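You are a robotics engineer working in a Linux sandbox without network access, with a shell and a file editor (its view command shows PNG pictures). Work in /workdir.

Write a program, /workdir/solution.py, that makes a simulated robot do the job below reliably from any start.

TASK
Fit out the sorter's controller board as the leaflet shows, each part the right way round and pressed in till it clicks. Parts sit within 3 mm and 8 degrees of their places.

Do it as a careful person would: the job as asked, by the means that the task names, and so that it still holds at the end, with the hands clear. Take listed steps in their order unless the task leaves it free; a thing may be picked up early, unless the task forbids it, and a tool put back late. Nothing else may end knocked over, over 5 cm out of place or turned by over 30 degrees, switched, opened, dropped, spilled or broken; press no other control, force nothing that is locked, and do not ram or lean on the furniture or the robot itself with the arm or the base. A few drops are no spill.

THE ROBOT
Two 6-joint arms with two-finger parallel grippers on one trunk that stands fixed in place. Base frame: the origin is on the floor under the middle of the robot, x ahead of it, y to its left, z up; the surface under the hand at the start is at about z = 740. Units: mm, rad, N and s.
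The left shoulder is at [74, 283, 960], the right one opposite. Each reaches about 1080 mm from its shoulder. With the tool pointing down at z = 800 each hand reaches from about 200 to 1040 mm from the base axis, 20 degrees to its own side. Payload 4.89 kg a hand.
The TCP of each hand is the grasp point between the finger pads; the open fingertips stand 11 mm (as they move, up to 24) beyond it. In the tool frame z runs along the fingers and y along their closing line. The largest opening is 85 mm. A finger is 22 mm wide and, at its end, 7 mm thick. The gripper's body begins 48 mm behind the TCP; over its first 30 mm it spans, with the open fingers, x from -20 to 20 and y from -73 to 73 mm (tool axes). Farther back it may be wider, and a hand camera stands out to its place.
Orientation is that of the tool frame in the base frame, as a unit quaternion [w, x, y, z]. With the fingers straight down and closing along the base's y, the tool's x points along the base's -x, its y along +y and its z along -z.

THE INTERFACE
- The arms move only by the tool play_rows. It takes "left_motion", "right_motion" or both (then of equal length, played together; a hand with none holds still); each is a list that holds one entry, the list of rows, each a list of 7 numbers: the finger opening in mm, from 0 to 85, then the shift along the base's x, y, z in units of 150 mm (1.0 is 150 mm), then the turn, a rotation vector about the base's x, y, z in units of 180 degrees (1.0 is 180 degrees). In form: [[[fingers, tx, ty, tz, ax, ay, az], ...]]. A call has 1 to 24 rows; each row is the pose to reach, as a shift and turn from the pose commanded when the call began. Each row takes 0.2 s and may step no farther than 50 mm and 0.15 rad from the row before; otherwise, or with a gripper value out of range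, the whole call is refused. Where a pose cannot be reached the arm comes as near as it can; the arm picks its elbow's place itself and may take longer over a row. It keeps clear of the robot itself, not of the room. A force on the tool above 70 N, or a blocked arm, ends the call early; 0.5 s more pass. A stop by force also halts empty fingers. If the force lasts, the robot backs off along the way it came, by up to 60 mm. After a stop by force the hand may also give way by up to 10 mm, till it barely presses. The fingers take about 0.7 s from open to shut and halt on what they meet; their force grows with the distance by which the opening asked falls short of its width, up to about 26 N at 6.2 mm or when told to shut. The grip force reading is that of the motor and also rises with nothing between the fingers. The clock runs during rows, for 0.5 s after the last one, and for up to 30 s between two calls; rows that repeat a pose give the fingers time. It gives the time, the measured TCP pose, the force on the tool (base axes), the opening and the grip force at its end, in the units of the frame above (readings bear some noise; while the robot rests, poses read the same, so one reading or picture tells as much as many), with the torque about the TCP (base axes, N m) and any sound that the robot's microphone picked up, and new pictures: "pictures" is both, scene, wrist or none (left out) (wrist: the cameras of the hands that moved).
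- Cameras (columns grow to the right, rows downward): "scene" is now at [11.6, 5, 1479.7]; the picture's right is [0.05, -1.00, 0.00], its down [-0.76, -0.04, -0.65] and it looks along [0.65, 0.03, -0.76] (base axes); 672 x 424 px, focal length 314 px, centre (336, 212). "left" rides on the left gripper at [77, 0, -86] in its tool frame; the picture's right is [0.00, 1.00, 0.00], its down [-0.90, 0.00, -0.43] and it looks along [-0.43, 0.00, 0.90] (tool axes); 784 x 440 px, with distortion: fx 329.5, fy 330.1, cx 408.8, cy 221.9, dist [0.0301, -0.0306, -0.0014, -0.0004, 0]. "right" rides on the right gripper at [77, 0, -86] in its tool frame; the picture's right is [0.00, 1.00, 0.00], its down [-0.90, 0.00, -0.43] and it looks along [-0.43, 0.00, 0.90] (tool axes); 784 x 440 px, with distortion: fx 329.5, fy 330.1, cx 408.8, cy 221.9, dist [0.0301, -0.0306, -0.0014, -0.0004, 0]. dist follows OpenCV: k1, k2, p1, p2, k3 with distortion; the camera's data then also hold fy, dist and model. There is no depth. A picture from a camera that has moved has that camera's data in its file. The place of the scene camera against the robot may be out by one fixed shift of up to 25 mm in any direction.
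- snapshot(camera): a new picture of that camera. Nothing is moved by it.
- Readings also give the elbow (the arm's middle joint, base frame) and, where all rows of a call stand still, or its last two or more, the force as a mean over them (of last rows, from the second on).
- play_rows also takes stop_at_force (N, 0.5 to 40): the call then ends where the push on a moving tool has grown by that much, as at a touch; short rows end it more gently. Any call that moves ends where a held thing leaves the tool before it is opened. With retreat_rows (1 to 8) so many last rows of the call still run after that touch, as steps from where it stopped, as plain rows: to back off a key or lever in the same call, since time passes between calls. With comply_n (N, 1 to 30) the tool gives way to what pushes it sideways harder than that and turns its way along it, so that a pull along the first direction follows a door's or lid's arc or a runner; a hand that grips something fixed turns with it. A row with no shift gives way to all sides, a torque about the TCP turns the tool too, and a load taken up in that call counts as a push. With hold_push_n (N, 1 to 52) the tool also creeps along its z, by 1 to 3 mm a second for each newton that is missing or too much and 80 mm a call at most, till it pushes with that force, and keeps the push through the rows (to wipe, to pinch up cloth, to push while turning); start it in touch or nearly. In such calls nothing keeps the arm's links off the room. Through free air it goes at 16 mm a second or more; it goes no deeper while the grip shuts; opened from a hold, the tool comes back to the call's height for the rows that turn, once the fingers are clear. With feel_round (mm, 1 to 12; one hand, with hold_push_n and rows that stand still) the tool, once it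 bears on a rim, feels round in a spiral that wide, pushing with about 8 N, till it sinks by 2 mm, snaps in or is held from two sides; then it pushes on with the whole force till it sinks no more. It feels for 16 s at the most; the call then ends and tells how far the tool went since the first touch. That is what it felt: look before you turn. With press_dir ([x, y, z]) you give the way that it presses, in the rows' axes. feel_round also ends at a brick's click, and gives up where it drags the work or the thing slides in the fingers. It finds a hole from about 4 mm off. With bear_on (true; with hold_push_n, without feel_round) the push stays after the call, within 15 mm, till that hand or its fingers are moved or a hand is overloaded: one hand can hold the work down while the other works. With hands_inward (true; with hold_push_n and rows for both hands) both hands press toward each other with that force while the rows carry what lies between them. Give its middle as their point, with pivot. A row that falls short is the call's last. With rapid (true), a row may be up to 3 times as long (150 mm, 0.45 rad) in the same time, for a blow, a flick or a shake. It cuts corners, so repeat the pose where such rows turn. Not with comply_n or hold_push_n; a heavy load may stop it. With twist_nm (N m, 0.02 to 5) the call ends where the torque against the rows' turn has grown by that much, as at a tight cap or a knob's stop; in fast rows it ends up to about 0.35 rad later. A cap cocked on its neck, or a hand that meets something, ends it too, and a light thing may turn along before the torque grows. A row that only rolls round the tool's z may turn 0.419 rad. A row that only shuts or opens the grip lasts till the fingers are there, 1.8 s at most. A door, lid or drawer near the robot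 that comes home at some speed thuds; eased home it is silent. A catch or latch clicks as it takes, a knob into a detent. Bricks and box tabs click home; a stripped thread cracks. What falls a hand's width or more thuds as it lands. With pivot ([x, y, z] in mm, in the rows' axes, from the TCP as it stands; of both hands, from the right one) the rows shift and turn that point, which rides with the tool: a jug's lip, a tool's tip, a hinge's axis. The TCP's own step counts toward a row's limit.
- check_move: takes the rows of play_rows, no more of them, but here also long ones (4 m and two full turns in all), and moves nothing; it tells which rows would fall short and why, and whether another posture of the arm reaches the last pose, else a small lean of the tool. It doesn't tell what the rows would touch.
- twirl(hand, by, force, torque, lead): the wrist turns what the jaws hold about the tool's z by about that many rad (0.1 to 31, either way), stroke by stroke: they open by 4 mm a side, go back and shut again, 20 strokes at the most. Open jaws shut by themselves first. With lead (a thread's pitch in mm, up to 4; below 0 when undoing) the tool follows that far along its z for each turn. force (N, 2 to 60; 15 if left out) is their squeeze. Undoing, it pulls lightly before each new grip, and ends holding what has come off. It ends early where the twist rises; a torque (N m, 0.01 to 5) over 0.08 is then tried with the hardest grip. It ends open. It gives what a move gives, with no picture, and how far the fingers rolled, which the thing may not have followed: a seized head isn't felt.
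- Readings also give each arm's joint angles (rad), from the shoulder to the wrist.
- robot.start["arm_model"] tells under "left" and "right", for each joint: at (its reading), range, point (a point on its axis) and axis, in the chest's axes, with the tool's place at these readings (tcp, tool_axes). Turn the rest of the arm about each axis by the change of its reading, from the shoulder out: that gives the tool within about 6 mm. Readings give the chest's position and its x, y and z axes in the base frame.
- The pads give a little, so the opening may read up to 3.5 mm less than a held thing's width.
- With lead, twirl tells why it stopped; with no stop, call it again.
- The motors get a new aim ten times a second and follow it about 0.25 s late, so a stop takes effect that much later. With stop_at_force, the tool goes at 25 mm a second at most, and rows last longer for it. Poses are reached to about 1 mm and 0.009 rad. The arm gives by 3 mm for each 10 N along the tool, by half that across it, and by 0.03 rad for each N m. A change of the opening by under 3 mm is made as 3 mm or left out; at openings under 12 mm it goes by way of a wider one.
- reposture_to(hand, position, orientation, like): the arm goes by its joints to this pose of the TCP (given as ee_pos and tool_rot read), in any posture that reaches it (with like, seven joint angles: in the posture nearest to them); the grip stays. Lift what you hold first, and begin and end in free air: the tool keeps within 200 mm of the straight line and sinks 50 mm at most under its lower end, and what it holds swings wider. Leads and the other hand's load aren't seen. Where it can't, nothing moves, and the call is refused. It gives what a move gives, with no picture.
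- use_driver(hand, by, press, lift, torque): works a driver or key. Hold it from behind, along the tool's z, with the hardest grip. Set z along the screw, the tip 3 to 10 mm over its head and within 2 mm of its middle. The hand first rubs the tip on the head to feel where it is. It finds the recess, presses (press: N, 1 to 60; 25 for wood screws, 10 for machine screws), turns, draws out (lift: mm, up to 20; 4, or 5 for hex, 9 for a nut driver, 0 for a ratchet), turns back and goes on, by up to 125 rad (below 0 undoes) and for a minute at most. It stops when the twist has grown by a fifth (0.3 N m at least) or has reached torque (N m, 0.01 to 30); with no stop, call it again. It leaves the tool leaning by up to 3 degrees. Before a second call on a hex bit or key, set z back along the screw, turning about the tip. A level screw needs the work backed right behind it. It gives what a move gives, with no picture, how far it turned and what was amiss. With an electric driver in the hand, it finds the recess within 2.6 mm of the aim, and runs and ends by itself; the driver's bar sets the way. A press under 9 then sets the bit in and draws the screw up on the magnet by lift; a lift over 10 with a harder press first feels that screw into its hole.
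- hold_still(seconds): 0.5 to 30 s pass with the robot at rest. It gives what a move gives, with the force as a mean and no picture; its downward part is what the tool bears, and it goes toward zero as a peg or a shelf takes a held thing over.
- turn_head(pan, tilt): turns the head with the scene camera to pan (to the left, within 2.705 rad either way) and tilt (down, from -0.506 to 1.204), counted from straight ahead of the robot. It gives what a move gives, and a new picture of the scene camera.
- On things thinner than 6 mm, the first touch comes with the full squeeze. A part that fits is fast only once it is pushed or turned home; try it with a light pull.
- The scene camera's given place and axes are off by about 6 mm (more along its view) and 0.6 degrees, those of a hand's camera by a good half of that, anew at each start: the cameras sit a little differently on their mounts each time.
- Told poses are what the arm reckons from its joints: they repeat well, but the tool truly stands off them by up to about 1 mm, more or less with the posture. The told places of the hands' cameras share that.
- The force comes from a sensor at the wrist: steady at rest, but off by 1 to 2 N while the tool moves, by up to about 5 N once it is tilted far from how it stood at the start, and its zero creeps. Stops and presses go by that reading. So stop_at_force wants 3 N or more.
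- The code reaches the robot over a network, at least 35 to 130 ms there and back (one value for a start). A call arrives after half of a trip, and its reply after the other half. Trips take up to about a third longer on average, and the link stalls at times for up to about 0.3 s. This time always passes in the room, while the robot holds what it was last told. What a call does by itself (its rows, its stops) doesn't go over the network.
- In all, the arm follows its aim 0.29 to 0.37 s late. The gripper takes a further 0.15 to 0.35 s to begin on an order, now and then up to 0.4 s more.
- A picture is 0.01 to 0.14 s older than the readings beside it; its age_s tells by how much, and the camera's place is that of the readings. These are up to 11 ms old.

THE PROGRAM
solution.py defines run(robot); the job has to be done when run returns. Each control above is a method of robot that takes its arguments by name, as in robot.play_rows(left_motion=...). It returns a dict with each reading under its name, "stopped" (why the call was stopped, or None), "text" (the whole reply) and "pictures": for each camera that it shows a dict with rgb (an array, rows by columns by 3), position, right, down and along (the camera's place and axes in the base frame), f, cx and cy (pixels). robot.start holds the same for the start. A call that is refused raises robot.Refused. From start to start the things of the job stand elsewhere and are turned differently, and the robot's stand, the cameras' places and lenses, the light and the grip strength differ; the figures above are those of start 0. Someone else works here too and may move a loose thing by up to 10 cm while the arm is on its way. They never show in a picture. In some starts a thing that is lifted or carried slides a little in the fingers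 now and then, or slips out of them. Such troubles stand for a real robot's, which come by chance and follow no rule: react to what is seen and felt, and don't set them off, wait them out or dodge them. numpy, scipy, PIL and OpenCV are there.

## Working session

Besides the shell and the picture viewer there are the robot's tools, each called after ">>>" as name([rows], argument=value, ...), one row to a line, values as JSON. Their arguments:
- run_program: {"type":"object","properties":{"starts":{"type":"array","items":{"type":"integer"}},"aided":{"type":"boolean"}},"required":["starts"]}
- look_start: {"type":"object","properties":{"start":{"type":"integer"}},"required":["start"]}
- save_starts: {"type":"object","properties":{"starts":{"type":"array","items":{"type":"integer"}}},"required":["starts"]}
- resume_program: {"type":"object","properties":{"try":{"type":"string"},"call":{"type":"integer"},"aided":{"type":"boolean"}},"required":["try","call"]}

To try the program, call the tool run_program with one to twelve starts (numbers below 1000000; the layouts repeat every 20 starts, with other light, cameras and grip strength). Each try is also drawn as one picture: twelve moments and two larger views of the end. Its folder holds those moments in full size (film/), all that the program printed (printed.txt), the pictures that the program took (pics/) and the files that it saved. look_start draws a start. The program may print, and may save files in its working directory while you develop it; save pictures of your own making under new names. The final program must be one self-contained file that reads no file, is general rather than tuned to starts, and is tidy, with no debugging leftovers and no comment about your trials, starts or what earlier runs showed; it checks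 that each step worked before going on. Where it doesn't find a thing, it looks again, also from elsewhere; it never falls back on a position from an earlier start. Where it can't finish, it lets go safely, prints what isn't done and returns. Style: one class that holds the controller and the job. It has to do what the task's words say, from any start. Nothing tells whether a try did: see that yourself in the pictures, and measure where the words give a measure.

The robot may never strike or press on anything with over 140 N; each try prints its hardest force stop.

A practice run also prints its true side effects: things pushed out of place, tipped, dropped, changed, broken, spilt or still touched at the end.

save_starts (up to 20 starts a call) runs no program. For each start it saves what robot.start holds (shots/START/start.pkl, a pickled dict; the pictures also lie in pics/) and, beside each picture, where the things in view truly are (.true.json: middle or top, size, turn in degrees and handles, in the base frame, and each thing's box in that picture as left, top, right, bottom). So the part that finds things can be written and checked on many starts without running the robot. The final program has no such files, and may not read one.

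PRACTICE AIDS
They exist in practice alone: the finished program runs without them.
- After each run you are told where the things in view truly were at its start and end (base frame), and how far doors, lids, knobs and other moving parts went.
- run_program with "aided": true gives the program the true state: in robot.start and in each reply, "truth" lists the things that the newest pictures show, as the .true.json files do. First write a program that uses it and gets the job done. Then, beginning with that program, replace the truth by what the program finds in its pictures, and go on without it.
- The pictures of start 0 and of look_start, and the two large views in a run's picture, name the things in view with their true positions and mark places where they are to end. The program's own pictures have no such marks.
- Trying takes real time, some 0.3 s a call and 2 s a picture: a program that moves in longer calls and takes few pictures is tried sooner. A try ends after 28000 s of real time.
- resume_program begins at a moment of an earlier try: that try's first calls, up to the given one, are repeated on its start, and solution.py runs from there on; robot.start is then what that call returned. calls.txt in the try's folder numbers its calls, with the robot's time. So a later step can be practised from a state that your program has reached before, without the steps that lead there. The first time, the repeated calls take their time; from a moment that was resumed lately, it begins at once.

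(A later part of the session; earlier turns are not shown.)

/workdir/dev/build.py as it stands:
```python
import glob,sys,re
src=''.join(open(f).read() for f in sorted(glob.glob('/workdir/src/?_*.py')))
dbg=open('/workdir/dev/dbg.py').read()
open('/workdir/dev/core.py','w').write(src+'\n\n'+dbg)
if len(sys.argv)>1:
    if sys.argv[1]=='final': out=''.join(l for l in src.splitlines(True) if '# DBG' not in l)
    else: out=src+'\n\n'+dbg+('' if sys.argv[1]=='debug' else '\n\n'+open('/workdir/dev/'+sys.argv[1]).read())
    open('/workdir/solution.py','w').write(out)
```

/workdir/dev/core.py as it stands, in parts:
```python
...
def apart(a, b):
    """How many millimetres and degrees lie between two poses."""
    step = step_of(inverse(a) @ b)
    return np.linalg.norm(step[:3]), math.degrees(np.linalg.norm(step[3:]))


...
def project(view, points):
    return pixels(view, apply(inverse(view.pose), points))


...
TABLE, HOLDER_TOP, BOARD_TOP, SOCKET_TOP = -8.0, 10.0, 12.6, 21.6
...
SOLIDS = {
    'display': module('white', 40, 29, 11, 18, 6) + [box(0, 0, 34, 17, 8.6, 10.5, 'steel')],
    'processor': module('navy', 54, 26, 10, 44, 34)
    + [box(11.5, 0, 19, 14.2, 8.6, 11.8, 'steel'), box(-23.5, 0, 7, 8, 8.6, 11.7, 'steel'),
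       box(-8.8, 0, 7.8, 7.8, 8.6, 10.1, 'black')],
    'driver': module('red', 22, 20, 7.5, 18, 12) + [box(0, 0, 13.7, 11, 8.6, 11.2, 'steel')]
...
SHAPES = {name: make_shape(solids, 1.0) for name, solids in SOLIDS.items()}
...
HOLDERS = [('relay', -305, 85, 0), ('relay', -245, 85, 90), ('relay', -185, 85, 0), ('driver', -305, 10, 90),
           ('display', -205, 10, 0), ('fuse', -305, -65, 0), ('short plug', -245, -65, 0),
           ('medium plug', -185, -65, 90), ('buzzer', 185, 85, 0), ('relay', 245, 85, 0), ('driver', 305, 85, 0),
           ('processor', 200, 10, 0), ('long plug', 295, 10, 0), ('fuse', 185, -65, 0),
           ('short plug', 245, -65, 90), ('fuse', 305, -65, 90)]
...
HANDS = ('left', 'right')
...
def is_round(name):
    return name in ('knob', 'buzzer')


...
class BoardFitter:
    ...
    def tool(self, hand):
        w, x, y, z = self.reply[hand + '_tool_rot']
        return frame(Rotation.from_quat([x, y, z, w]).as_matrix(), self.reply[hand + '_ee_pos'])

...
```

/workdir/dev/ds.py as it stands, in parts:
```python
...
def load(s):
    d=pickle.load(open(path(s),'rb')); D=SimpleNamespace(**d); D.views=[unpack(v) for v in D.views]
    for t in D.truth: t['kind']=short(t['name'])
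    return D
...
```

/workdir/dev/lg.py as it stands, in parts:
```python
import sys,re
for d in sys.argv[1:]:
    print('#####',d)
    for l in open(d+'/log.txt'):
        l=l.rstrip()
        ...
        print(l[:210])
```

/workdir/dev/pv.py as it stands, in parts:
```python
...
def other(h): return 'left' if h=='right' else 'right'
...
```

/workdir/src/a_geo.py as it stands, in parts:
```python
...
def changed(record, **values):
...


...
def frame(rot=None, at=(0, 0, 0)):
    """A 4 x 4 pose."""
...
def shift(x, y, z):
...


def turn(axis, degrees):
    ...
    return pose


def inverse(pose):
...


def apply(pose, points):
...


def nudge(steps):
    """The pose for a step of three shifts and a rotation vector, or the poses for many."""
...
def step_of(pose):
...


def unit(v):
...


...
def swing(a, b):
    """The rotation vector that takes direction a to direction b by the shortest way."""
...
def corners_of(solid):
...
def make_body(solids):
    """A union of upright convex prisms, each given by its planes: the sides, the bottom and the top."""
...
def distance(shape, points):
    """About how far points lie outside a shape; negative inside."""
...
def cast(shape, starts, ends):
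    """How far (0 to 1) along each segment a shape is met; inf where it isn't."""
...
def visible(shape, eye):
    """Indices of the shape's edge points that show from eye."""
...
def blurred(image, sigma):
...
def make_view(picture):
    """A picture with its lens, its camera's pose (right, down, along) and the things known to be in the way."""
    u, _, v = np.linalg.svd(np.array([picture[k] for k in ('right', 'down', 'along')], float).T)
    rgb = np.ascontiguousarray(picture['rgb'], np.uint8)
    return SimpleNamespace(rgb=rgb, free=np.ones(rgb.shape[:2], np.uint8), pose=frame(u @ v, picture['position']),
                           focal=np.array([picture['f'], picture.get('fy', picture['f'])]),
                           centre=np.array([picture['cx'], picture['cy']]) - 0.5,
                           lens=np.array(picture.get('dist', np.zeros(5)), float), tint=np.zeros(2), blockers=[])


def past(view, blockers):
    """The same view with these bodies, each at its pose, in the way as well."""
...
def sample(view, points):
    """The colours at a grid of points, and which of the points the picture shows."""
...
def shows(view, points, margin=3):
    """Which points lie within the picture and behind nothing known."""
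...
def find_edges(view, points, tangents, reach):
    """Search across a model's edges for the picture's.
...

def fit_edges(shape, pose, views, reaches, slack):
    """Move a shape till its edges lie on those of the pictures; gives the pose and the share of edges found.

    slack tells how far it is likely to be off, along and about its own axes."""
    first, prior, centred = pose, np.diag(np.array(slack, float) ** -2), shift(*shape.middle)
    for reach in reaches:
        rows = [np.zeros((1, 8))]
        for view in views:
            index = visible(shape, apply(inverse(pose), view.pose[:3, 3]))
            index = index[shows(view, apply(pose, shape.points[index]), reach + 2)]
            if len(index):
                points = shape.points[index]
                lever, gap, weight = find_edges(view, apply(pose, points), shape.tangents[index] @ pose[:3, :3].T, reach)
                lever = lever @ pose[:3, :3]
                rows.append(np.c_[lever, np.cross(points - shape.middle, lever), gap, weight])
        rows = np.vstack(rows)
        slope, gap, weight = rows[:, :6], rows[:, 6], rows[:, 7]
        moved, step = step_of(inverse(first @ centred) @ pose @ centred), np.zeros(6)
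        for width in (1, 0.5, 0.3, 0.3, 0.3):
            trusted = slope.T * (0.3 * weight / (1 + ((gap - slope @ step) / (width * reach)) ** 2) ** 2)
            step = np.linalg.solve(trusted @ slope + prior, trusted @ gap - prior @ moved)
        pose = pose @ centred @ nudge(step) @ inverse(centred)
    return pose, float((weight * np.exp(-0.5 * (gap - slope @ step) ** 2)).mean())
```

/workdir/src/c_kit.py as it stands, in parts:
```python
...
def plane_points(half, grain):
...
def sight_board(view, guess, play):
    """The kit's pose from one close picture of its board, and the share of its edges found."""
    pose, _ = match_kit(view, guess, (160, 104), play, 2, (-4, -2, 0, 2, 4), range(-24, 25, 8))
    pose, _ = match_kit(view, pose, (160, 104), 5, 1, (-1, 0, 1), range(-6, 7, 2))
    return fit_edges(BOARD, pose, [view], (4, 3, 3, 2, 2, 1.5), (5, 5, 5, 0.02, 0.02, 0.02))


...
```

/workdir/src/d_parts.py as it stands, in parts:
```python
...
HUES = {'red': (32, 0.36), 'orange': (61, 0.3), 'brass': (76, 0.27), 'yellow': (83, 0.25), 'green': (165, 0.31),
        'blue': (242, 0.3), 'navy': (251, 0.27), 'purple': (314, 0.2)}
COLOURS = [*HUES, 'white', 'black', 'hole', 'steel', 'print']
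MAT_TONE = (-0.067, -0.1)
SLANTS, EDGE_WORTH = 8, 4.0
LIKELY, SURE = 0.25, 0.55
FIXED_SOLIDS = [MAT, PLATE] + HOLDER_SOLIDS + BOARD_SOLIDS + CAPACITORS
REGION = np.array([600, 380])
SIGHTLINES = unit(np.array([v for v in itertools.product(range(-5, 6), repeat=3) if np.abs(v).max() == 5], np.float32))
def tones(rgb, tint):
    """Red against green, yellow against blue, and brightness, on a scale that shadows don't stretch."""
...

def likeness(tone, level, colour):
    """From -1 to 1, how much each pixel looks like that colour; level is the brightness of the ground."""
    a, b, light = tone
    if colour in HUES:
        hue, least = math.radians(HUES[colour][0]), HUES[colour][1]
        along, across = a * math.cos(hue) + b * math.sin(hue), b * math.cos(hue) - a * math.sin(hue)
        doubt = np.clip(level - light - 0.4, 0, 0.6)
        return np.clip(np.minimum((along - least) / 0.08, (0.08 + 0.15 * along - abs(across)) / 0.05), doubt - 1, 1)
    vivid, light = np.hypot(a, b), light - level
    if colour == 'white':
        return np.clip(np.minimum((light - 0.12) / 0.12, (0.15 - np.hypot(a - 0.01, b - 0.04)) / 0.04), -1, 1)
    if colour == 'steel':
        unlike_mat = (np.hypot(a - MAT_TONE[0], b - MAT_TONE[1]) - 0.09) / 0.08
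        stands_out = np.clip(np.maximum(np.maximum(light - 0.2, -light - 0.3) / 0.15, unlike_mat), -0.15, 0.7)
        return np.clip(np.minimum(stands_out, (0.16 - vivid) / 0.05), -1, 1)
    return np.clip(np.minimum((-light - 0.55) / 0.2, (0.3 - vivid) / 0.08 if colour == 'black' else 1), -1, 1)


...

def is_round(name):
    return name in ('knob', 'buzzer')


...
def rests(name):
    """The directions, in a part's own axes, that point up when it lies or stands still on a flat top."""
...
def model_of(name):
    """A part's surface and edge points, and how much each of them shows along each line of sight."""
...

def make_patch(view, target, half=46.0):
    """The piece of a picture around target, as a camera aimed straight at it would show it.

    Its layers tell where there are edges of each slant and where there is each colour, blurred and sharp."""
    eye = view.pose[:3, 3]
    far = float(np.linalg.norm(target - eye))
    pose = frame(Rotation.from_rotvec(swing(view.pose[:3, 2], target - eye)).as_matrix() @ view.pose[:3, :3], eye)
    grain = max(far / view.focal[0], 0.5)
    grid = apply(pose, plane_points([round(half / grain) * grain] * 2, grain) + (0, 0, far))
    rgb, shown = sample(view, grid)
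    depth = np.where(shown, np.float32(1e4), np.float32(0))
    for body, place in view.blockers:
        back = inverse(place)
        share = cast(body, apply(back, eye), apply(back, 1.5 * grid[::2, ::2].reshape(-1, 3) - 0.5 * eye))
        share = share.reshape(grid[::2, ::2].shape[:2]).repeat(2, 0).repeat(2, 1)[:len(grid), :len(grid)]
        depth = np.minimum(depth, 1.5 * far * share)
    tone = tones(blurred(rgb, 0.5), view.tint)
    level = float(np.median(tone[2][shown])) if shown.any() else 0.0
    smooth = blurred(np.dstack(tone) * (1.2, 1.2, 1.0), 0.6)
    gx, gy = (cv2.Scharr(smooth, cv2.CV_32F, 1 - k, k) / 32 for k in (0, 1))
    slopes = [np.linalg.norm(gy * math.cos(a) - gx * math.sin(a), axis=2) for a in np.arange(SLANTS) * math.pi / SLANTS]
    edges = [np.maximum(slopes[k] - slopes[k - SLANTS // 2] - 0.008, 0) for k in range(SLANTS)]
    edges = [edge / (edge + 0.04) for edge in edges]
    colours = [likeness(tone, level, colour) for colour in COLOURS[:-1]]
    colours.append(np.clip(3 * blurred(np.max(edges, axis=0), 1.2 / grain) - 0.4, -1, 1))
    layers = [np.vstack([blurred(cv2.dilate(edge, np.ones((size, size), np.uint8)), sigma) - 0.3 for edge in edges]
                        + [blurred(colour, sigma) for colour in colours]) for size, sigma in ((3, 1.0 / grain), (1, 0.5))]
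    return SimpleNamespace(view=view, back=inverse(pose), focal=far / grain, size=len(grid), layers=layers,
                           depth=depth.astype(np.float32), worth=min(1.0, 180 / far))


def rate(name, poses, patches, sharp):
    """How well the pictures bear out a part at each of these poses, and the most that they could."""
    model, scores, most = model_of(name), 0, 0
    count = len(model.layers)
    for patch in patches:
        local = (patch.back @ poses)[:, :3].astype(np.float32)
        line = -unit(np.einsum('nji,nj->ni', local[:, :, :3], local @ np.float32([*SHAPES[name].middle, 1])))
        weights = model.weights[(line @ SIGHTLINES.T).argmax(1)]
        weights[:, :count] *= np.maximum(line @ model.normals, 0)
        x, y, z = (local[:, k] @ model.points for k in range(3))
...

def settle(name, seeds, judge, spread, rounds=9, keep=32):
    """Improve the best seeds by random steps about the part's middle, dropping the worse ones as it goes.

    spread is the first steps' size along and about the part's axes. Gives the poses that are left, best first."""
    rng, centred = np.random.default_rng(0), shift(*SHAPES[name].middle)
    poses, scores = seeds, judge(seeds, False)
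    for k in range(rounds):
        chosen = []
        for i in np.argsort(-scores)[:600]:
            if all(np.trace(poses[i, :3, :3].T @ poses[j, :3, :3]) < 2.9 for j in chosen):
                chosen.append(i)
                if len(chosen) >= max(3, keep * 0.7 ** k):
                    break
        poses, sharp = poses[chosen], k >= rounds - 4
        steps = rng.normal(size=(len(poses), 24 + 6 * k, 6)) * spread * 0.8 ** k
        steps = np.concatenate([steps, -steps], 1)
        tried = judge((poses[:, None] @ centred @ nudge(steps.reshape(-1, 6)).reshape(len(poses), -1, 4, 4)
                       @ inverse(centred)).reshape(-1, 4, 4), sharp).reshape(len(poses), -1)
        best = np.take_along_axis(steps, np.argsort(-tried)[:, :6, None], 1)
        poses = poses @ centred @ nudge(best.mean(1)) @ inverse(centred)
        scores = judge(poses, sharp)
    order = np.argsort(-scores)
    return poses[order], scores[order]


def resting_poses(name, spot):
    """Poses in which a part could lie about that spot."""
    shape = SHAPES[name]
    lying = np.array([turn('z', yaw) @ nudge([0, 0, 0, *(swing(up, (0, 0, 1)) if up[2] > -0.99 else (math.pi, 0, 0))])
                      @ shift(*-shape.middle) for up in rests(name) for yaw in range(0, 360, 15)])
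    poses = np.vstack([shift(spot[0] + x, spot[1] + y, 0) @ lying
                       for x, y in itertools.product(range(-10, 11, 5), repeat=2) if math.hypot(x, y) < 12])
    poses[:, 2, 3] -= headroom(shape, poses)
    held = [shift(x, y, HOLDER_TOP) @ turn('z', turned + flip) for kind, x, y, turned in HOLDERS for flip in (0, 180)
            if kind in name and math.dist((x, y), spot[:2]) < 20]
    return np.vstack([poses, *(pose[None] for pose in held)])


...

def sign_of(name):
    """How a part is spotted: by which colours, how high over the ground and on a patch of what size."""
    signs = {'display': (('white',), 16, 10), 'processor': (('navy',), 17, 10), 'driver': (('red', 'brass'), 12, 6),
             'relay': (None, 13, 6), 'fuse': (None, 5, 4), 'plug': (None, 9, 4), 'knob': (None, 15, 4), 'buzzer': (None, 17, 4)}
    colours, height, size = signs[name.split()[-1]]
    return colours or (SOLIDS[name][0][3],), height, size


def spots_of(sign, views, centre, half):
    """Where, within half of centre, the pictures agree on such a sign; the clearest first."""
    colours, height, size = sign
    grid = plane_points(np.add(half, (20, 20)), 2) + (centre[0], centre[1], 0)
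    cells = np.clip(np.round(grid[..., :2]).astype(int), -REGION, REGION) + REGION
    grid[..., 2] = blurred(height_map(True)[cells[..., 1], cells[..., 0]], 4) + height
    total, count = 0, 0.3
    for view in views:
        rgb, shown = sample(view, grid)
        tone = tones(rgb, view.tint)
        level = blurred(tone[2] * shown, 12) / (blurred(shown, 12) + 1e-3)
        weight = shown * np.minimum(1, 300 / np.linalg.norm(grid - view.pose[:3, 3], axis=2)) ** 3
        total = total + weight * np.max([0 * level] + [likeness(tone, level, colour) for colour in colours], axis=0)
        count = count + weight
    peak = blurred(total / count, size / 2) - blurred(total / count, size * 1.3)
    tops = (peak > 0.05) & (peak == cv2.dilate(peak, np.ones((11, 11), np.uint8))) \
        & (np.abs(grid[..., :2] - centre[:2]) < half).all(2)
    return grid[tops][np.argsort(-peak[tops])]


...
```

View /workdir/pics/a.png

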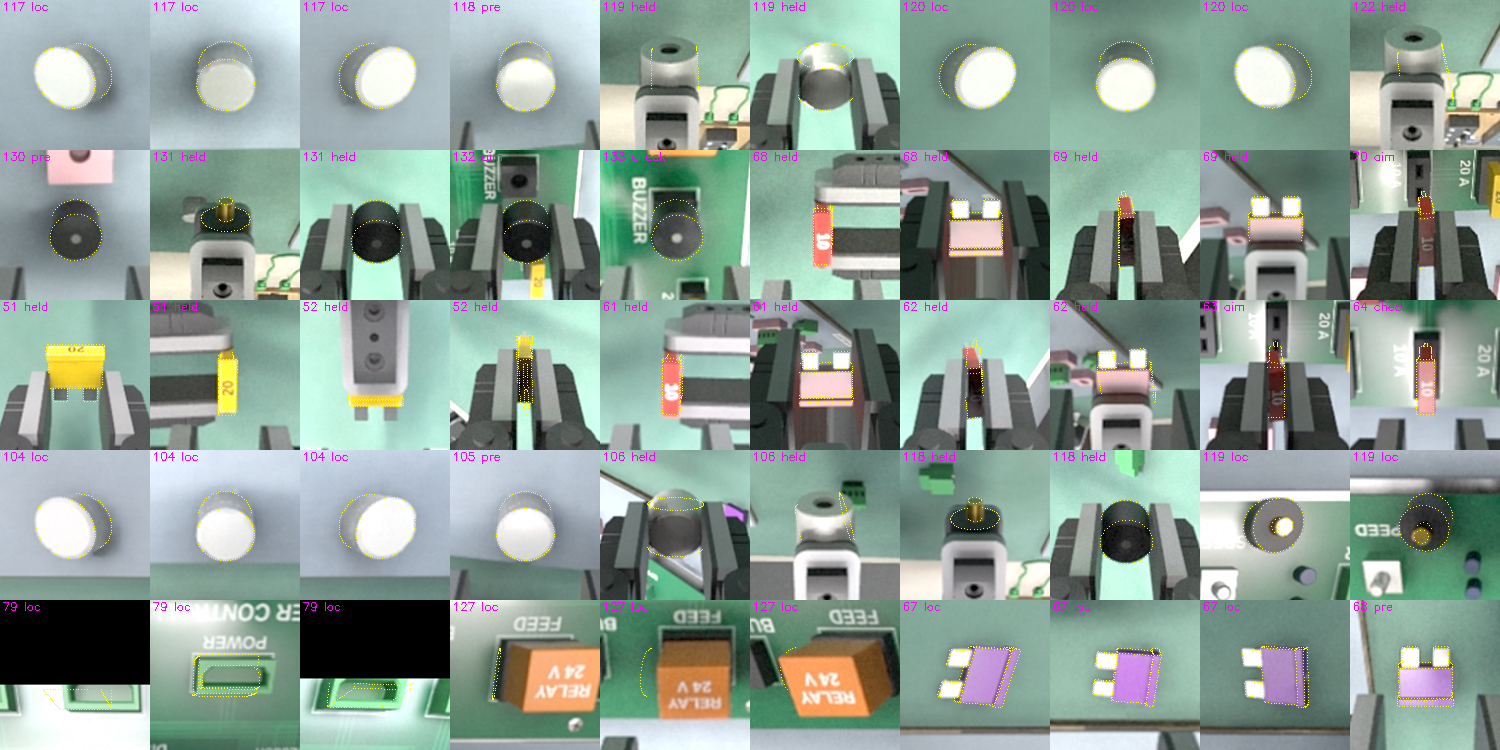

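```bash
cd /workdir; awk '$2>828 && $2<920 {printf "%s ", $2}' runs/011_start4/calls.txt; echo; awk '$2>365 && $2<440 {printf "%s ", $2}' runs/011_start4/calls.txt; echo
python - <<'E'
p='src/a_geo.py'; s=open(p).read()
s=s.replace('''                           lens=np.array(picture.get('dist', np.zeros(5)), float), tint=np.zeros(2), blockers=[])''','''                           lens=np.array(picture.get('dist', np.zeros(5)), float),
                           tint=np.zeros(2), shaded=False, doubt=0.3, blockers=[])''')
old=s[s.index('def fit_edges'):]
new='''def fit_edges(shape, pose, views, reaches, slack):
    """Move a shape till its edges lie on those of the pictures.

    slack tells how far it is likely to be off, along and about its own axes. Gives the pose, the share of
    edges found, and how far from that pose each view, whose own place is in some doubt, sees it."""
    first, centred, drifts = pose, shift(*shape.middle), np.zeros((len(views), 3))
    prior = np.diag(np.r_[slack, np.repeat([view.doubt for view in views], 3)] ** -2.0)
    for reach in reaches:
        rows = [np.zeros((1, len(prior) + 2))]
        for view, drift, which in zip(views, drifts, np.eye(len(views))):
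            seen = shift(*drift) @ pose
            index = visible(shape, apply(inverse(seen), view.pose[:3, 3]))
            index = index[shows(view, apply(seen, shape.points[index]), reach + 2)]
            if len(index):
                points, tangents = shape.points[index], shape.tangents[index] @ pose[:3, :3].T
                lever, gap, weight = find_edges(view, apply(seen, points), tangents, reach)
                own = lever @ pose[:3, :3]
                rows.append(np.c_[own, np.cross(points - shape.middle, own), np.kron(which, lever), gap, weight])
        rows = np.vstack(rows)
        slope, gap, weight, step = rows[:, :-2], rows[:, -2], rows[:, -1], np.zeros(len(prior))
        moved = np.r_[step_of(inverse(first @ centred) @ pose @ centred), drifts.ravel()]
        for width in (1, 0.5, 0.3, 0.3, 0.3):
            trusted = slope.T * (0.3 * weight / (1 + ((gap - slope @ step) / (width * reach)) ** 2) ** 2)
            step = np.linalg.solve(trusted @ slope + prior, trusted @ gap - prior @ moved)
        pose, drifts = pose @ centred @ nudge(step[:6]) @ inverse(centred), drifts + step[6:].reshape(-1, 3)
    return pose, float((weight * np.exp(-0.5 * (gap - slope @ step) ** 2)).mean()), drifts
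'''
s=s.replace(old,new); open(p,'w').write(s)
p='src/c_kit.py'; s=open(p).read()
s=s.replace("(5, 5, 5, 0.02, 0.02, 0.02))\n","(5, 5, 5, 0.02, 0.02, 0.02))[:2]\n"); open(p,'w').write(s)

p='src/d_parts.py'; s=open(p).read()
def sub(a,b,new):
    global s
    i=s.index(a); j=s.index(b,i) if b else len(s); s=s[:i]+new+s[j:]
sub('def likeness','def is_round','''def likeness(tone, level, colour, shaded):
    """From -1 to 1, how much each pixel looks like that colour; level is the brightness of the ground.

    Between the fingers, shade and glare leave less to go by."""
    a, b, light = tone
    if colour in HUES:
        hue, least = math.radians(HUES[colour][0]), HUES[colour][1] * (0.45 if shaded and colour != 'green' else 1)
        along, across = a * math.cos(hue) + b * math.sin(hue), b * math.cos(hue) - a * math.sin(hue)
        doubt = np.clip(level - light - 0.4, 0, 0.6)
        return np.clip(np.minimum((along - least) / 0.08, (0.08 + 0.15 * along - abs(across)) / 0.05), doubt - 1, 1)
    vivid, light = np.hypot(a, b), light - level
    if colour in ('white', 'steel') and shaded:
        return np.clip((0.16 - vivid) / 0.05, -1, 0.7)
    if colour == 'white':
        return np.clip(np.minimum((light - 0.12) / 0.12, (0.15 - np.hypot(a - 0.01, b - 0.04)) / 0.04), -1, 1)
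    if colour == 'steel':
        unlike_mat = (np.hypot(a - MAT_TONE[0], b - MAT_TONE[1]) - 0.09) / 0.08
        stands_out = np.clip(np.maximum(np.maximum(light - 0.2, -light - 0.3) / 0.15, unlike_mat), -0.15, 0.7)
        return np.clip(np.minimum(stands_out, (0.16 - vivid) / 0.05), -1, 1)
    return np.clip(np.minimum((-light - 0.55) / 0.2, (0.3 - vivid) / 0.08 if colour == 'black' else 1), -1, 1)


def make_ground(fitted):
    """The kit with the parts at these places fitted, and how high it stands with and without its holders."""
    solids = FIXED_SOLIDS + [(outline + (x, y), z0 + SOCKET_TOP, z1 + SOCKET_TOP, colour)
                             for name, x, y in fitted for outline, z0, z1, colour in SOLIDS[name] if z0 >= 0]
    maps = []
    for left_out in (None, 'pink'):
        heights = np.full(2 * REGION[::-1] + 1, TABLE, np.float32)
        for outline, _, top, colour in sorted(solids, key=lambda solid: solid[2]):
            if colour != left_out:
                cv2.fillConvexPoly(heights, np.round(outline + REGION).astype(np.int32), top)
        maps.append(cv2.erode(heights, np.ones((3, 3), np.uint8)))
    return SimpleNamespace(solids=solids, heights=maps[0], bare=maps[1])


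def height_at(heights, points, origin):
    """The heights under a grid of points, on a map with a cell for each millimetre from origin on."""
    cells = (points[..., :2] - origin).astype(np.float32)
    return cv2.remap(heights, cells, None, cv2.INTER_NEAREST, borderMode=cv2.BORDER_REPLICATE)


def headroom(shape, poses, ground):
    """How far a part at each of these poses is above what bears it; its pins may be in a holder."""
    own = np.vstack([shape.corners, shape.points[::4]])
    points = own @ poses[:, :3, :3].transpose(0, 2, 1) + poses[:, None, :3, 3]
    under = np.where(own[:, 2] < 0, height_at(ground.bare, points, -REGION), height_at(ground.heights, points, -REGION))
    return (points[..., 2] - under).min(1)


''')
sub('def make_patch','def settle','''def make_patch(view, target, half=46.0):
    """The piece of a picture around target, as a camera aimed straight at it would show it.

    Its layers tell where there are edges of each slant and where there is each colour, blurred and sharp.
    A colour counts for little where a known thing has it."""
    eye = view.pose[:3, 3]
    far = float(np.linalg.norm(target - eye))
    pose = frame(Rotation.from_rotvec(swing(view.pose[:3, 2], target - eye)).as_matrix() @ view.pose[:3, :3], eye)
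    grain = max(far / view.focal[0], 0.5)
    grid = apply(pose, plane_points([round(half / grain) * grain] * 2, grain) + (0, 0, far))
    rgb, shown = sample(view, grid)
    depth, known = np.where(shown, np.float32(1e4), np.float32(0)), np.full(shown.shape, -1)
    for body, place in view.blockers:
        back, colour = inverse(place), body.solids[0][3]
        share = cast(body, apply(back, eye), apply(back, 1.5 * grid[::2, ::2].reshape(-1, 3) - 0.5 * eye))
        share = share.reshape(grid[::2, ::2].shape[:2]).repeat(2, 0).repeat(2, 1)[:len(grid), :len(grid)]
        known[1.5 * far * share < depth] = COLOURS.index(colour) if colour in COLOURS else -1
        depth = np.minimum(depth, 1.5 * far * share)
    tone = tones(blurred(rgb, 0.5), view.tint)
    level = float(np.median(tone[2][shown])) if shown.any() else 0.0
    smooth = blurred(np.dstack(tone) * (1.2, 1.2, 1.0), 0.6)
    gx, gy = (cv2.Scharr(smooth, cv2.CV_32F, 1 - k, k) / 32 for k in (0, 1))
    slopes = [np.linalg.norm(gy * math.cos(a) - gx * math.sin(a), axis=2) for a in np.arange(SLANTS) * math.pi / SLANTS]
    edges = [np.maximum(slopes[k] - slopes[k - SLANTS // 2] - 0.008, 0) for k in range(SLANTS)]
    edges = [edge / (edge + 0.04) for edge in edges]
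    colours = [np.minimum(likeness(tone, level, colour, view.shaded), np.where(known == k, KNOWN_WORTH, 1))
               for k, colour in enumerate(COLOURS[:-1])]
    colours.append(np.clip(3 * blurred(np.max(edges, axis=0), 1.2 / grain) - 0.4, -1, 1))
    layers = [np.vstack([blurred(cv2.dilate(edge, np.ones((size, size), np.uint8)), sigma) - 0.3 for edge in edges]
                        + [blurred(colour, sigma) for colour in colours])
              for size, sigma in ((3, 1.0 / grain), (1, 0.5))]
    return SimpleNamespace(view=view, back=inverse(pose), focal=far / grain, size=len(grid), layers=layers,
                           depth=depth.astype(np.float32), worth=min(1.0, 180 / far))


def rate(name, poses, patches, sharp):
    """How well the pictures bear out a part at each of these poses, the most that they could,
    and the most that they could with nothing in the way."""
    model, scores, most, whole = model_of(name), 0, 0, 0
    count = len(model.layers)
    best = np.where(np.arange(model.points.shape[1]) < count, np.float32(1), np.float32(0.4))
    for patch in patches:
        local = (patch.back @ poses)[:, :3].astype(np.float32)
        line = -unit(np.einsum('nji,nj->ni', local[:, :, :3], local @ np.float32([*SHAPES[name].middle, 1])))
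        weights = model.weights[(line @ SIGHTLINES.T).argmax(1)]
        weights[:, :count] *= np.maximum(line @ model.normals, 0)
        whole += patch.worth * (weights @ best)
        x, y, z = (local[:, k] @ model.points for k in range(3))
        u, v = (np.clip(a * np.float32(patch.focal) / z + (patch.size - 1) / 2, 0, patch.size - 1) for a in (x, y))
        weights *= cv2.remap(patch.depth, u, v, cv2.INTER_NEAREST) > z - 2.5
        slant = np.arctan2(local[:, 1, :3] @ model.tangents, local[:, 0, :3] @ model.tangents)
        v[:, :count] += patch.size * model.layers
        v[:, count:] += patch.size * (np.rint(slant * (SLANTS / math.pi)).astype(np.int16) % SLANTS)
        scores += patch.worth * np.einsum('nm,nm->n', weights, cv2.remap(patch.layers[sharp], u, v, cv2.INTER_LINEAR))
        most += patch.worth * (weights @ best)
    return scores, most, whole


''')
sub('def resting_poses','def sign_of','''def resting_poses(name, spot, ground):
    """Poses in which a part could lie about that spot."""
    shape = SHAPES[name]
    tilts = [nudge([0, 0, 0, *(swing(up, (0, 0, 1)) if up[2] > -0.99 else (math.pi, 0, 0))]) for up in rests(name)]
    lying = np.array([turn('z', yaw) @ tilt @ shift(*-shape.middle) for tilt in tilts for yaw in range(0, 360, 15)])
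    poses = np.vstack([shift(spot[0] + x, spot[1] + y, 0) @ lying
                       for x, y in itertools.product(range(-10, 11, 5), repeat=2) if math.hypot(x, y) < 12])
    poses[:, 2, 3] -= headroom(shape, poses, ground)
    held = [shift(x, y, HOLDER_TOP) @ turn('z', turned + flip) for kind, x, y, turned in HOLDERS for flip in (0, 180)
            if kind in name and math.dist((x, y), spot[:2]) < 20]
    return np.vstack([poses, *(pose[None] for pose in held)])


def look_alikes(name, pose):
    """The poses in which a part's main block fills about the same room."""
    core = shift(*corners_of(SOLIDS[name][0]).mean(0))
    return np.array([pose @ core @ frame(rot) @ inverse(core) for rot in Rotation.create_group('O').as_matrix()])


def judged(name, pose, patches, slack, hidden=0.3):
    """A part at about that pose, brought onto the pictures' edges, with how well they bear it out.

    Up to the share given as hidden may be out of sight without counting against it."""
    pose, share, drifts = fit_edges(SHAPES[name], pose, [patch.view for patch in patches], (2, 1.5, 1.5), slack)
    score, most, whole = (value[0] for value in rate(name, pose[None], patches, True))
    sight = min(1, most / whole / (1 - hidden))
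    return SimpleNamespace(name=name, pose=pose, drifts=drifts, score=score / sum(patch.worth for patch in patches),
                           quality=sight * math.sqrt(max(score, 0) / (most + 1) * share))


def middle_of(part):
    return apply(part.pose, SHAPES[part.name].middle)


def overlap(a, b):
    """Whether two parts would lie well within each other, or one squarely on the other."""
    for p, q in ((a, b), (b, a)):
        shape, back = SHAPES[p.name], inverse(p.pose)
        plumb = apply(back, middle_of(q) + np.outer(np.arange(-30, 31), (0, 0, 1)))
        within = distance(shape, apply(back @ q.pose, SHAPES[q.name].points)) < -0.7
        if within.mean() > 0.08 or distance(shape, plumb).min() < 2:
            return True
    return False


def find_lying(name, spot, patches, ground):
    """The part as it best fits the pictures of a spot on the table, or None if it is clearly not there."""
    def judge(poses, sharp):
        room = headroom(SHAPES[name], poses, ground)
        lean = np.arccos(np.clip((poses[:, 2, :3] @ rests(name).T).max(1), -1, 1))
        scores, most, _ = rate(name, poses, patches, sharp)
        unlikely = np.clip(-room - 1, 0, 15) + np.clip(room - 1.2, 0, 2) + np.minimum(lean / 0.17, 1)
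        return scores - 0.03 * most * unlikely

    seeds = resting_poses(name, spot, ground)
    scores, most, _ = rate(name, seeds, patches[:3], False)
    if scores.max() < 0.1 * most.mean():
        return None
    poses, _ = settle(name, seeds[np.argsort(-scores)[:600]], judge, np.repeat([2.2, 0.17], 3), 7, 40)
    poses, _ = settle(name, np.vstack([poses, look_alikes(name, poses[0])]), judge, np.repeat([0.8, 0.07], 3), 6, 16)
    part = judged(name, poses[0], patches, np.repeat([1.0, 0.05], 3))
    misplaced = any(kind not in name and math.dist(part.pose[:3, 3], (x, y, HOLDER_TOP)) < 4.5
                    for kind, x, y, _ in HOLDERS) and part.pose[2, 2] > 0.98
    return None if misplaced or headroom(SHAPES[name], part.pose[None], ground)[0] < -5 else part


def find_held(name, ways, tool, views):
    """A part between the fingers, about at one of these poses; the first is the likeliest.

    The pads leave it free only to slide along them and to turn about their closing line."""
    def slides(step, count):
        span = step * np.arange(-count, count + 1)
        return np.array([(x, 0, z, 0, angle / 15, 0) for x, z, angle in itertools.product(span, repeat=3)])

    def judge(way, steps, sharp):
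        poses = centred @ nudge(steps) @ inverse(centred) @ way
        scores, most, whole = rate(name, poses, patches, sharp)
        slid = ((steps * (1, 0, 1, 0, 15, 0)) ** 2).sum(1)
        return scores / (most + 0.15 * whole) - 0.012 * np.sqrt(slid), poses

    centred, found = frame(tool[:3, :3], apply(ways[0], SHAPES[name].middle)), []
    patches = [make_patch(view, centred[:3, 3]) for view in views]
    for way in ways:
        steps = slides(1.6, 5)
        steps = (steps[np.argsort(-judge(way, steps, False)[0])[:4], None] + slides(0.5, 2)).reshape(-1, 6)
        worth, poses = judge(way, steps, True)
        found.append((worth.max() - 0.1 * (way[:3, 2] @ ways[0][:3, 2] < 0.7), poses[worth.argmax()]))
    worth, pose = max(found, key=lambda choice: choice[0])
    closing = np.abs(tool[:3, 1] @ pose[:3, :3]) > 0.7
    slack = np.r_[np.where(closing, 0.05, 1.0), np.where(closing, 0.03, 0.002)]
    return changed(judged(name, pose, patches, slack, 0.8), worth=worth)


''')
sub('def spots_of',None,'''def spots_of(sign, views, centre, half, ground):
    """Where, within half of centre, the pictures agree on such a sign; the clearest first."""
    colours, height, size = sign
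    grid = plane_points(np.add(half, (20, 20)), 2) + (centre[0], centre[1], 0)
    grid[..., 2] = blurred(height_at(ground.bare, grid, -REGION), 4) + height
    total, count = 0, 0.3
    for view in views:
        rgb, shown = sample(view, grid)
        tone = tones(rgb, view.tint)
        level = blurred(tone[2] * shown, 12) / (blurred(shown, 12) + 1e-3)
        weight = shown * np.minimum(1, 300 / np.linalg.norm(grid - view.pose[:3, 3], axis=2)) ** 3
        total += weight * np.maximum(np.max([likeness(tone, level, colour, False) for colour in colours], axis=0), 0)
        count += weight
    peak = blurred(total / count, size / 2) - blurred(total / count, size * 1.3)
    tops = (peak > 0.05) & (peak == cv2.dilate(peak, np.ones((11, 11), np.uint8))) \\
        & (np.abs(grid[..., :2] - centre[:2]) < half).all(2)
    return grid[tops][np.argsort(-peak[tops])]


def patches_at(spot, views, ground, count=4):
    """Patches of a spot from the nearest few views that show it."""
    near = {}
    for solid in ground.solids:
        if np.linalg.norm(solid[0].mean(0) - spot[:2]) < 60 + np.ptp(solid[0], axis=0).max() / 2:
            near.setdefault({'board': 'green', 'steel': None}.get(solid[3], solid[3]), []).append(solid)
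    bodies = [(make_body([(*solid[:3], colour) for solid in solids]), np.eye(4)) for colour, solids in near.items()]
    around = spot + 12 * np.vstack([np.eye(3), -np.eye(3)])
    views = sorted((view for view in views if shows(view, around).sum() > 4),
                   key=lambda view: np.linalg.norm(view.pose[:3, 3] - spot))
    return [make_patch(past(view, bodies), spot) for view in views[:count]]


def identify(names, spot, views, ground):
    """Of these parts, the one that best fits the pictures of a spot, if any does."""
    patches = patches_at(spot, views, ground)
    fits = [find_lying(name, spot, patches, ground) for name in dict.fromkeys(names) if len(patches) > 1]
    return [part for part in sorted(filter(None, fits), key=lambda part: part.score)[-1:] if part.quality > LIKELY]


def distinct(parts):
    """These parts, less those that a likelier one leaves no room for; the likeliest first."""
    kept = []
    for part in sorted(parts, key=lambda part: -part.score * part.quality):
        if not any(overlap(part, other) for other in kept):
            kept.append(part)
    return sorted(kept, key=lambda part: -part.quality)


def find_parts(wanted, views, centre, half, tries, ground):
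    """All that looks like one of the wanted parts within half of centre."""
    found = []
    for sign in dict.fromkeys(map(sign_of, wanted)):
        names, seen = [name for name in wanted if sign_of(name) == sign], []
        for spot in spots_of(sign, views, centre, half, ground)[:tries + len(names)]:
            sure = [middle_of(part)[:2] for part in seen if part.quality > SURE]
            if len(sure) < len(names) and all(math.dist(spot[:2], other) > 11 for other in sure):
                seen += identify(names, spot, views, ground)
        found += seen
    return distinct(found)


def comb_board(name, views, centre, half, ground):
    """Try a part at every spot of the board within half of centre, since there its colour may not stand out."""
    spots = (plane_points((135, 81), 18) + (0, 0, SOCKET_TOP)).reshape(-1, 3)
    return distinct([part for spot in spots if (np.abs(spot - centre)[:2] < half).all()
                     for part in identify([name], spot, views, ground)])
''')
s=s.replace("SLANTS, EDGE_WORTH = 8, 4.0","SLANTS, EDGE_WORTH, KNOWN_WORTH = 8, 4.0, 0.25")
open(p,'w').write(s)
E
python dev/build.py; cat dev/p6.py
```

```text
828.9 830.1 831.6 833.6 838.1 840.5 842.9 845.3 847.8 849.6 851.8 853.8 856.3 858.7 861.1 863.5 865.3 867.5 893.1 895.1 897.1 904.3 905.2 909.1 910.1 911.8 913.2 916.1 918.1 
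365.2 369.0 371.0 373.0 380.9 384.5 386.1 387.5 393.1 395.4 397.0 398.6 401.1 403.4 405.0 406.6 408.2 411.6 415.7 417.5 420.3 421.4 432.0 433.8 435.0 436.5 438.3 
import pickle,numpy as np
A=[];C=[]
for s in range(20):
    a,c,P,K=pickle.load(open(f'A{s}.pkl','rb')); A+=a; C+=[(s,)+x for x in c]
for n in sorted({a[1] for a in A}):
    T=[a for a in A if a[1]==n and a[4]==n and a[3]<9]; F=sorted([a for a in A if a[1]==n and not(a[4]==n and a[3]<9)],key=lambda a:-a[2])
    print(n,len(T),'q',sorted(a[2] for a in T)[:4],np.median([a[2] for a in T]),'false',len(F),[(f[0],f[2],f[5]) for f in F[:4]])
print()
for n in sorted({a[1] for a in A}):
    T=[(p[1],s) for s,k,G in C for p in G if p[0]==n==p[3]==k and p[2]<5]; F=sorted([(p[1],s,k,p[3],float(p[2])) for s,k,G in C for p in G if p[0]==n and not(p[3]==n and p[2]<9)],reverse=True)
    print(n,len(T),sum(k==n for s,k,G in C),sorted(T)[:3],np.median([t[0] for t in T]),'false',len(F),F[:3])
```

```bash
cd /workdir/dev; cat > lp.py <<'E'
from core import *
import glob,re,sys
def loadpkl(f,mk=make_body):
    vs,parts,spot=pickle.load(open(f,'rb')); out=[]
    for d in vs:
        v=SimpleNamespace(**{'shaded':False,'doubt':.3,**d}); v.rgb=cv2.imdecode(d['rgb'],1); v.free=cv2.imdecode(d['free'],0); v.blockers=[(mk(s),P) for s,P in d['blockers']]; out.append(v)
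    return out,parts,spot
def tile(v,parts,c=None,size=130,half=27,txt=''):
    c=middle_of(parts[0]) if c is None else c
    if parts and parts[0].name in('processor','display'): half*=1.5
    uv=project(v,np.array(c,float)); h=half*v.focal[0]/apply(inverse(v.pose),c)[2]
    M=np.array([[size/2/h,0,size/2-uv[0]*size/2/h],[0,size/2/h,size/2-uv[1]*size/2/h]])
    im=cv2.warpAffine(v.rgb,M,(size,size),flags=cv2.INTER_CUBIC); im=(255*(im/max(60,np.percentile(im,98))).clip(0,1)**.7).astype(np.uint8)
    for p in parts:
        sh=SHAPES[p.name]; i=visible(sh,apply(inverse(p.pose),v.pose[:3,3])); pts=apply(p.pose,sh.points[i]); pts=pts[shows(v,pts)]
        for u,w in np.round(project(v,pts)@M[:,:2].T+M[:,2]).astype(int):
            if 0<=u<size and 0<=w<size: im[w,u]=(255,255,0)
    cv2.putText(im,txt,(2,10),0,.38,(255,0,255)); return im
def sheet(ims,n=12,f='/workdir/pics/a.png'):
    ims=ims+[0*ims[0]]*(-len(ims)%n); cv2.imwrite(f,np.vstack([np.hstack(ims[i:i+n]) for i in range(0,len(ims),n)])[...,::-1])
E
cat > h1.py <<'E'
from lp import *
import time
ims=[]
for d in sys.argv[1:]:
    L=open(f'../runs/{d}/log.txt').read()
    for hand,name,q,mv,n in re.findall(r'held (\w+) ([a-z ]+) q ([\d.]+) moved \[(.*?)\]\n +\[(\d+)\]',L):
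        vs,(p,),_=loadpkl(f'../runs/{d}/d{int(n):03d}_held.pkl')
        guess=p.pose@inverse(nudge(np.array(mv.split(),float)/(1,1,1,57.3,57.3,57.3)))
        own=[v for v in vs if v.hand==hand][0]; tool=own.blockers[0][1] if len(own.blockers)==1 else own.blockers[HANDS.index(hand)][1]
        for v in vs: v.shaded=True; v.doubt=.3 if v is own else 1.0
        t=time.time(); ways=look_alikes(name,guess); ways=ways[np.argsort([apart(w,guess)[1] for w in ways])]
        core=corners_of(SOLIDS[name][0]); wd=np.ptp(tool[:3,1]@ways[:,:3,:3]@core.T,axis=1); top=guess[:3,2]@tool[:3,2]<-.5
        ways=ways[(abs(wd-wd[0])<1.5)&((ways[:,:3,2]@guess[:3,2]>.7)|(not top))]
        if is_round(name): ways=ways[:1]
        s=find_held(name,ways,tool,vs)
        print(n,hand,name,'top' if top else 'give',len(ways),q,'->%.2f w%.2f'%(s.quality,s.worth),np.round(step_of(inverse(guess)@s.pose)*(1,1,1,57.3,57.3,57.3),1),np.round(s.drifts[1-HANDS.index(hand)]@tool[:3,:3],1),'%.1fs'%(time.time()-t))
        ims+=[tile(v,[changed(s,pose=shift(*dr)@s.pose)],txt=f'{n} {s.quality:.2f}') for v,dr in zip(vs,s.drifts)]
sheet(ims)
E
OMP_NUM_THREADS=1 python h1.py 011_start3 011_start4 | sed 's/  */ /g'
```

```text
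5 left display top 2 0.45 ->0.62 w0.56 [-0.3 -0. 0.1 0. 0.3 0. ] [-0. 0.2 -0.2] 0.3s
12 right processor top 2 0.63 ->0.69 w0.67 [ 0.1 -0. -0.4 -0. 0.2 0. ] [-0.1 0.2 -0.5] 0.5s
19 right driver give 8 0.50 ->0.61 w0.46 [-0. 0.7 -0.8 -0.4 0. -0. ] [ 0.1 -0.3 0.2] 0.7s
20 left driver top 2 0.53 ->0.55 w0.41 [-0.7 0. 0. -0. -2.3 -0. ] [-0.6 -0. 0. ] 0.1s
25 left driver give 8 0.55 ->0.62 w0.51 [-0. 0.4 -0.9 -0.3 0. -0. ] [-0.2 0. -0.2] 0.3s
26 right driver top 2 0.51 ->0.50 w0.35 [ 0. 0. 0.9 0. -1.6 -0. ] [-0.3 0.3 -0.1] 0.1s
31 left blue relay give 16 0.54 ->0.75 w0.70 [ 0. 0.4 0.4 5.3 -0. -0. ] [ 0.1 -0.1 0.1] 0.6s
32 right blue relay top 2 0.70 ->0.75 w0.77 [-0.6 0. -0. 0. -0.2 -0. ] [-0.3 0.2 -0.5] 0.1s
41 right blue relay give 16 0.56 ->0.75 w0.79 [-0. 0.3 0.5 1.1 -0. -0. ] [ 0.4 -0.6 -0. ] 0.4s
42 left blue relay top 2 0.64 ->0.72 w0.78 [ 0. -0. -0.1 -0. -0.3 -0. ] [-0.3 -0.1 -0.1] 0.1s
49 left orange relay give 16 0.51 ->0.78 w0.77 [ 0. 0.6 0.3 0.3 -0. 0. ] [ 0.2 -0.5 0.1] 0.5s
50 right orange relay top 2 0.74 ->0.72 w0.76 [-0.3 0. 1.1 -0. -0.2 -0. ] [ 0.1 -0.2 0.1] 0.1s
57 left yellow fuse give 8 0.82 ->0.91 w0.88 [ 0. -0.1 -0.1 -0. 0.9 180. ] [ 0.1 0.3 -0.5] 0.3s
58 right yellow fuse top 2 0.61 ->0.66 w0.57 [-0.2 0. 1. -0. -1.9 -0. ] [0.1 0.1 0.2] 0.1s
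68 right red fuse give 8 0.44 ->0.70 w0.58 [ 0. -0. -0.2 -0.3 0. -0. ] [ 0.1 -0.1 -0.2] 0.3s
69 left red fuse top 2 0.25 ->0.46 w0.30 [-0.1 0. 1.1 -0. 0.2 -0. ] [ 0.1 -0. 0. ] 0.1s
74 right purple fuse top 2 0.45 ->0.49 w0.40 [ 0.4 -0. -0.1 0. -0.1 0. ] [0.1 0. 0.1] 0.2s
81 right short plug give 16 0.48 ->0.45 w0.24 [-0. 3. -0.6 7.1 -0. -0. ] [ 0.2 -0.4 0.4] 0.5s
82 left short plug top 2 0.41 ->0.38 w0.25 [ 0.5 -0. 0.1 0. 0.2 0. ] [ 0.2 0.1 -0.1] 0.1s
87 left short plug give 16 0.46 ->0.49 w0.29 [ 0. -0.8 -2.2 -0.1 -0. -0. ] [ 0. -0. -0.1] 0.3s
88 right short plug top 2 0.49 ->0.43 w0.33 [ 0.5 -0. 0. 0. -0.1 0. ] [ 0. 0.1 -0.1] 0.1s
93 right long plug give 8 0.69 ->0.63 w0.64 [-0. -1.6 -0.5 0.1 0. -0. ] [-0.2 0.3 -0.2] 0.4s
96 right long plug give 8 0.41 ->0.42 w0.23 [ 0. 0.6 -0.5 -0.6 0. -0. ] [ 0. 0.1 -0. ] 0.2s
99 right long plug give 8 0.39 ->0.43 w0.25 [ 0. 0.6 -0.5 0.9 -0. -0. ] [ 0.1 -0. 0. ] 0.2s
102 right long plug give 8 0.40 ->0.42 w0.23 [ 0. 1.9 -0.8 5.8 -0. -0. ] [ 0.1 -0. 0.4] 0.2s
107 left short plug give 16 0.46 ->0.48 w0.30 [ 0. 1.8 -0.5 2. -0. -0. ] [-0.1 0. 0.2] 0.4s
108 right short plug top 2 0.45 ->0.42 w0.32 [ 0.7 -0. 0.6 0. 0.1 0. ] [-0.1 0.1 -0.2] 0.1s
113 left medium plug give 8 0.46 ->0.48 w0.27 [ 0. 1.3 -0.5 1.7 -0. -0. ] [ 0.1 -0.1 -0.1] 0.6s
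114 right medium plug top 2 0.52 ->0.50 w0.37 [-0. -0. 0.1 0. 2.1 0. ] [ 0.1 0.1 -0.2] 0.1s
119 right knob top 1 0.36 ->0.57 w0.43 [-0.2 0. 0.6 0. 1.3 -0. ] [-0.2 -0.1 -0.2] 0.2s
122 right knob top 1 0.28 ->0.55 w0.42 [-0.3 -0. 0.4 0. 0.3 0. ] [-0.1 -0. -0.1] 0.1s
125 right knob top 1 0.25 ->0.56 w0.42 [-0.4 -0. 0.3 -0. 0.2 -0. ] [-0. -0. -0.1] 0.1s
128 right knob top 1 0.30 ->0.57 w0.41 [-0.3 -0. 0.5 -0. 0.3 0. ] [-0.1 -0.1 -0.1] 0.1s
131 right buzzer top 1 0.65 ->0.63 w0.67 [-0.1 0. 0.3 -0. -0.2 0. ] [ 0.1 -0.1 -0.2] 0.2s
5 right display top 2 0.53 ->0.64 w0.49 [ 0.9 -0. 0.3 0. 0.1 0. ] [ 0.3 0.5 -0. ] 0.1s
10 right processor top 2 0.63 ->0.69 w0.64 [ 0.2 -0. -0.3 0. 0.2 -0. ] [ 0. 0.4 -0.2] 0.2s
15 left driver give 8 0.67 ->0.74 w0.67 [ 0. 0.5 -0.2 0. 0. -0. ] [-0. -0. -0.1] 0.4s
16 right driver top 2 0.67 ->0.68 w0.51 [-0.1 0. 0. 0. -0. -0. ] [-0. 0.1 -0.3] 0.1s
21 right driver give 8 0.63 ->0.71 w0.63 [ 0. 0.3 -0.1 0.1 0. -0. ] [ 0. 0.1 -0.2] 0.4s
22 left driver top 2 0.59 ->0.59 w0.45 [-0.6 -0. -0. -0. 0.1 0. ] [-0.5 -0.2 -0.4] 0.2s
27 left blue relay give 16 0.53 ->0.73 w0.75 [ 0. -1.4 -0.4 -1.6 -0. 0. ] [ 0.1 0. -0.2] 0.5s
28 right blue relay top 2 0.73 ->0.69 w0.72 [ 0.1 -0. 1. -0. -0.9 0. ] [-0.1 -0.2 0.2] 0.1s
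33 left orange relay give 16 0.45 ->0.69 w0.67 [-0. 0.6 0. 0. 0. -0. ] [ 0.2 -0.2 -0. ] 0.4s
34 right orange relay top 2 0.75 ->0.70 w0.73 [ 1.1 -0. 1.1 0. -2.3 0. ] [ 0. -0.3 0.1] 0.1s
39 right blue relay give 16 0.77 ->0.81 w0.74 [-0. 0.2 2.4 4.3 -0. 0. ] [-0.1 -0.2 -0.4] 0.5s
40 left blue relay top 2 0.75 ->0.75 w0.79 [-0.5 0. 0.5 0. 0.1 -0. ] [ 0.2 -0.1 -0.1] 0.1s
45 left orange relay give 16 0.53 ->0.75 w0.77 [ 0. 0.4 -0.1 0.7 0. -0. ] [ 0.3 -0.3 -0.2] 0.5s
46 right orange relay top 2 0.78 ->0.77 w0.79 [-0.7 0. 0.9 0. -0.1 -0. ] [-0.4 0. -0.5] 0.1s
51 left yellow fuse give 8 0.80 ->0.90 w0.82 [-0. 0.4 -0.2 0.7 -0. 0. ] [-0.2 -0.4 -0.2] 0.2s
52 right yellow fuse top 2 0.46 ->0.71 w0.59 [ 0.4 -0. -0.3 0.6 0. -180. ] [-0.2 0.2 -0.2] 0.1s
55 right yellow fuse give 8 0.56 ->0.82 w0.76 [ 0. 0.1 -0.1 -0. 0.8 180. ] [ 0.2 0.4 -0.2] 0.2s
56 left yellow fuse top 2 0.54 ->0.65 w0.58 [ 0.1 -0. 0. 0. -1.8 0. ] [ 0. 0. -0.] 0.1s
61 right red fuse give 8 0.45 ->0.64 w0.52 [-0. 0.3 0. -0.2 0. -0. ] [ 0.2 -0.4 -0.3] 0.2s
62 left red fuse top 2 0.01 ->0.50 w0.35 [ 0.6 -0. 0.8 0. 0.7 0. ] [ 0.3 -0.1 0.1] 0.1s
106 left knob top 1 0.30 ->0.59 w0.45 [-0.2 0. 1. -0. 1.2 0. ] [-0.3 0. -0.1] 0.1s
109 left knob top 1 0.29 ->0.56 w0.42 [-0.2 -0. 0.9 -0. 1.6 0. ] [-0.3 0. -0. ] 0.1s
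112 left knob top 1 0.29 ->0.57 w0.43 [-0.1 -0. 0.9 0. -1.1 -0. ] [-0.3 0.1 -0. ] 0.1s
115 left knob top 1 0.28 ->0.54 w0.41 [-0.1 0. 1.1 0. -0.1 -0. ] [-0.2 0.1 -0.2] 0.1s
118 right buzzer top 1 0.68 ->0.68 w0.68 [ 0.1 -0. 0.5 0. -1.9 -0. ] [ 0.1 -0. -0.1] 0.1s
```

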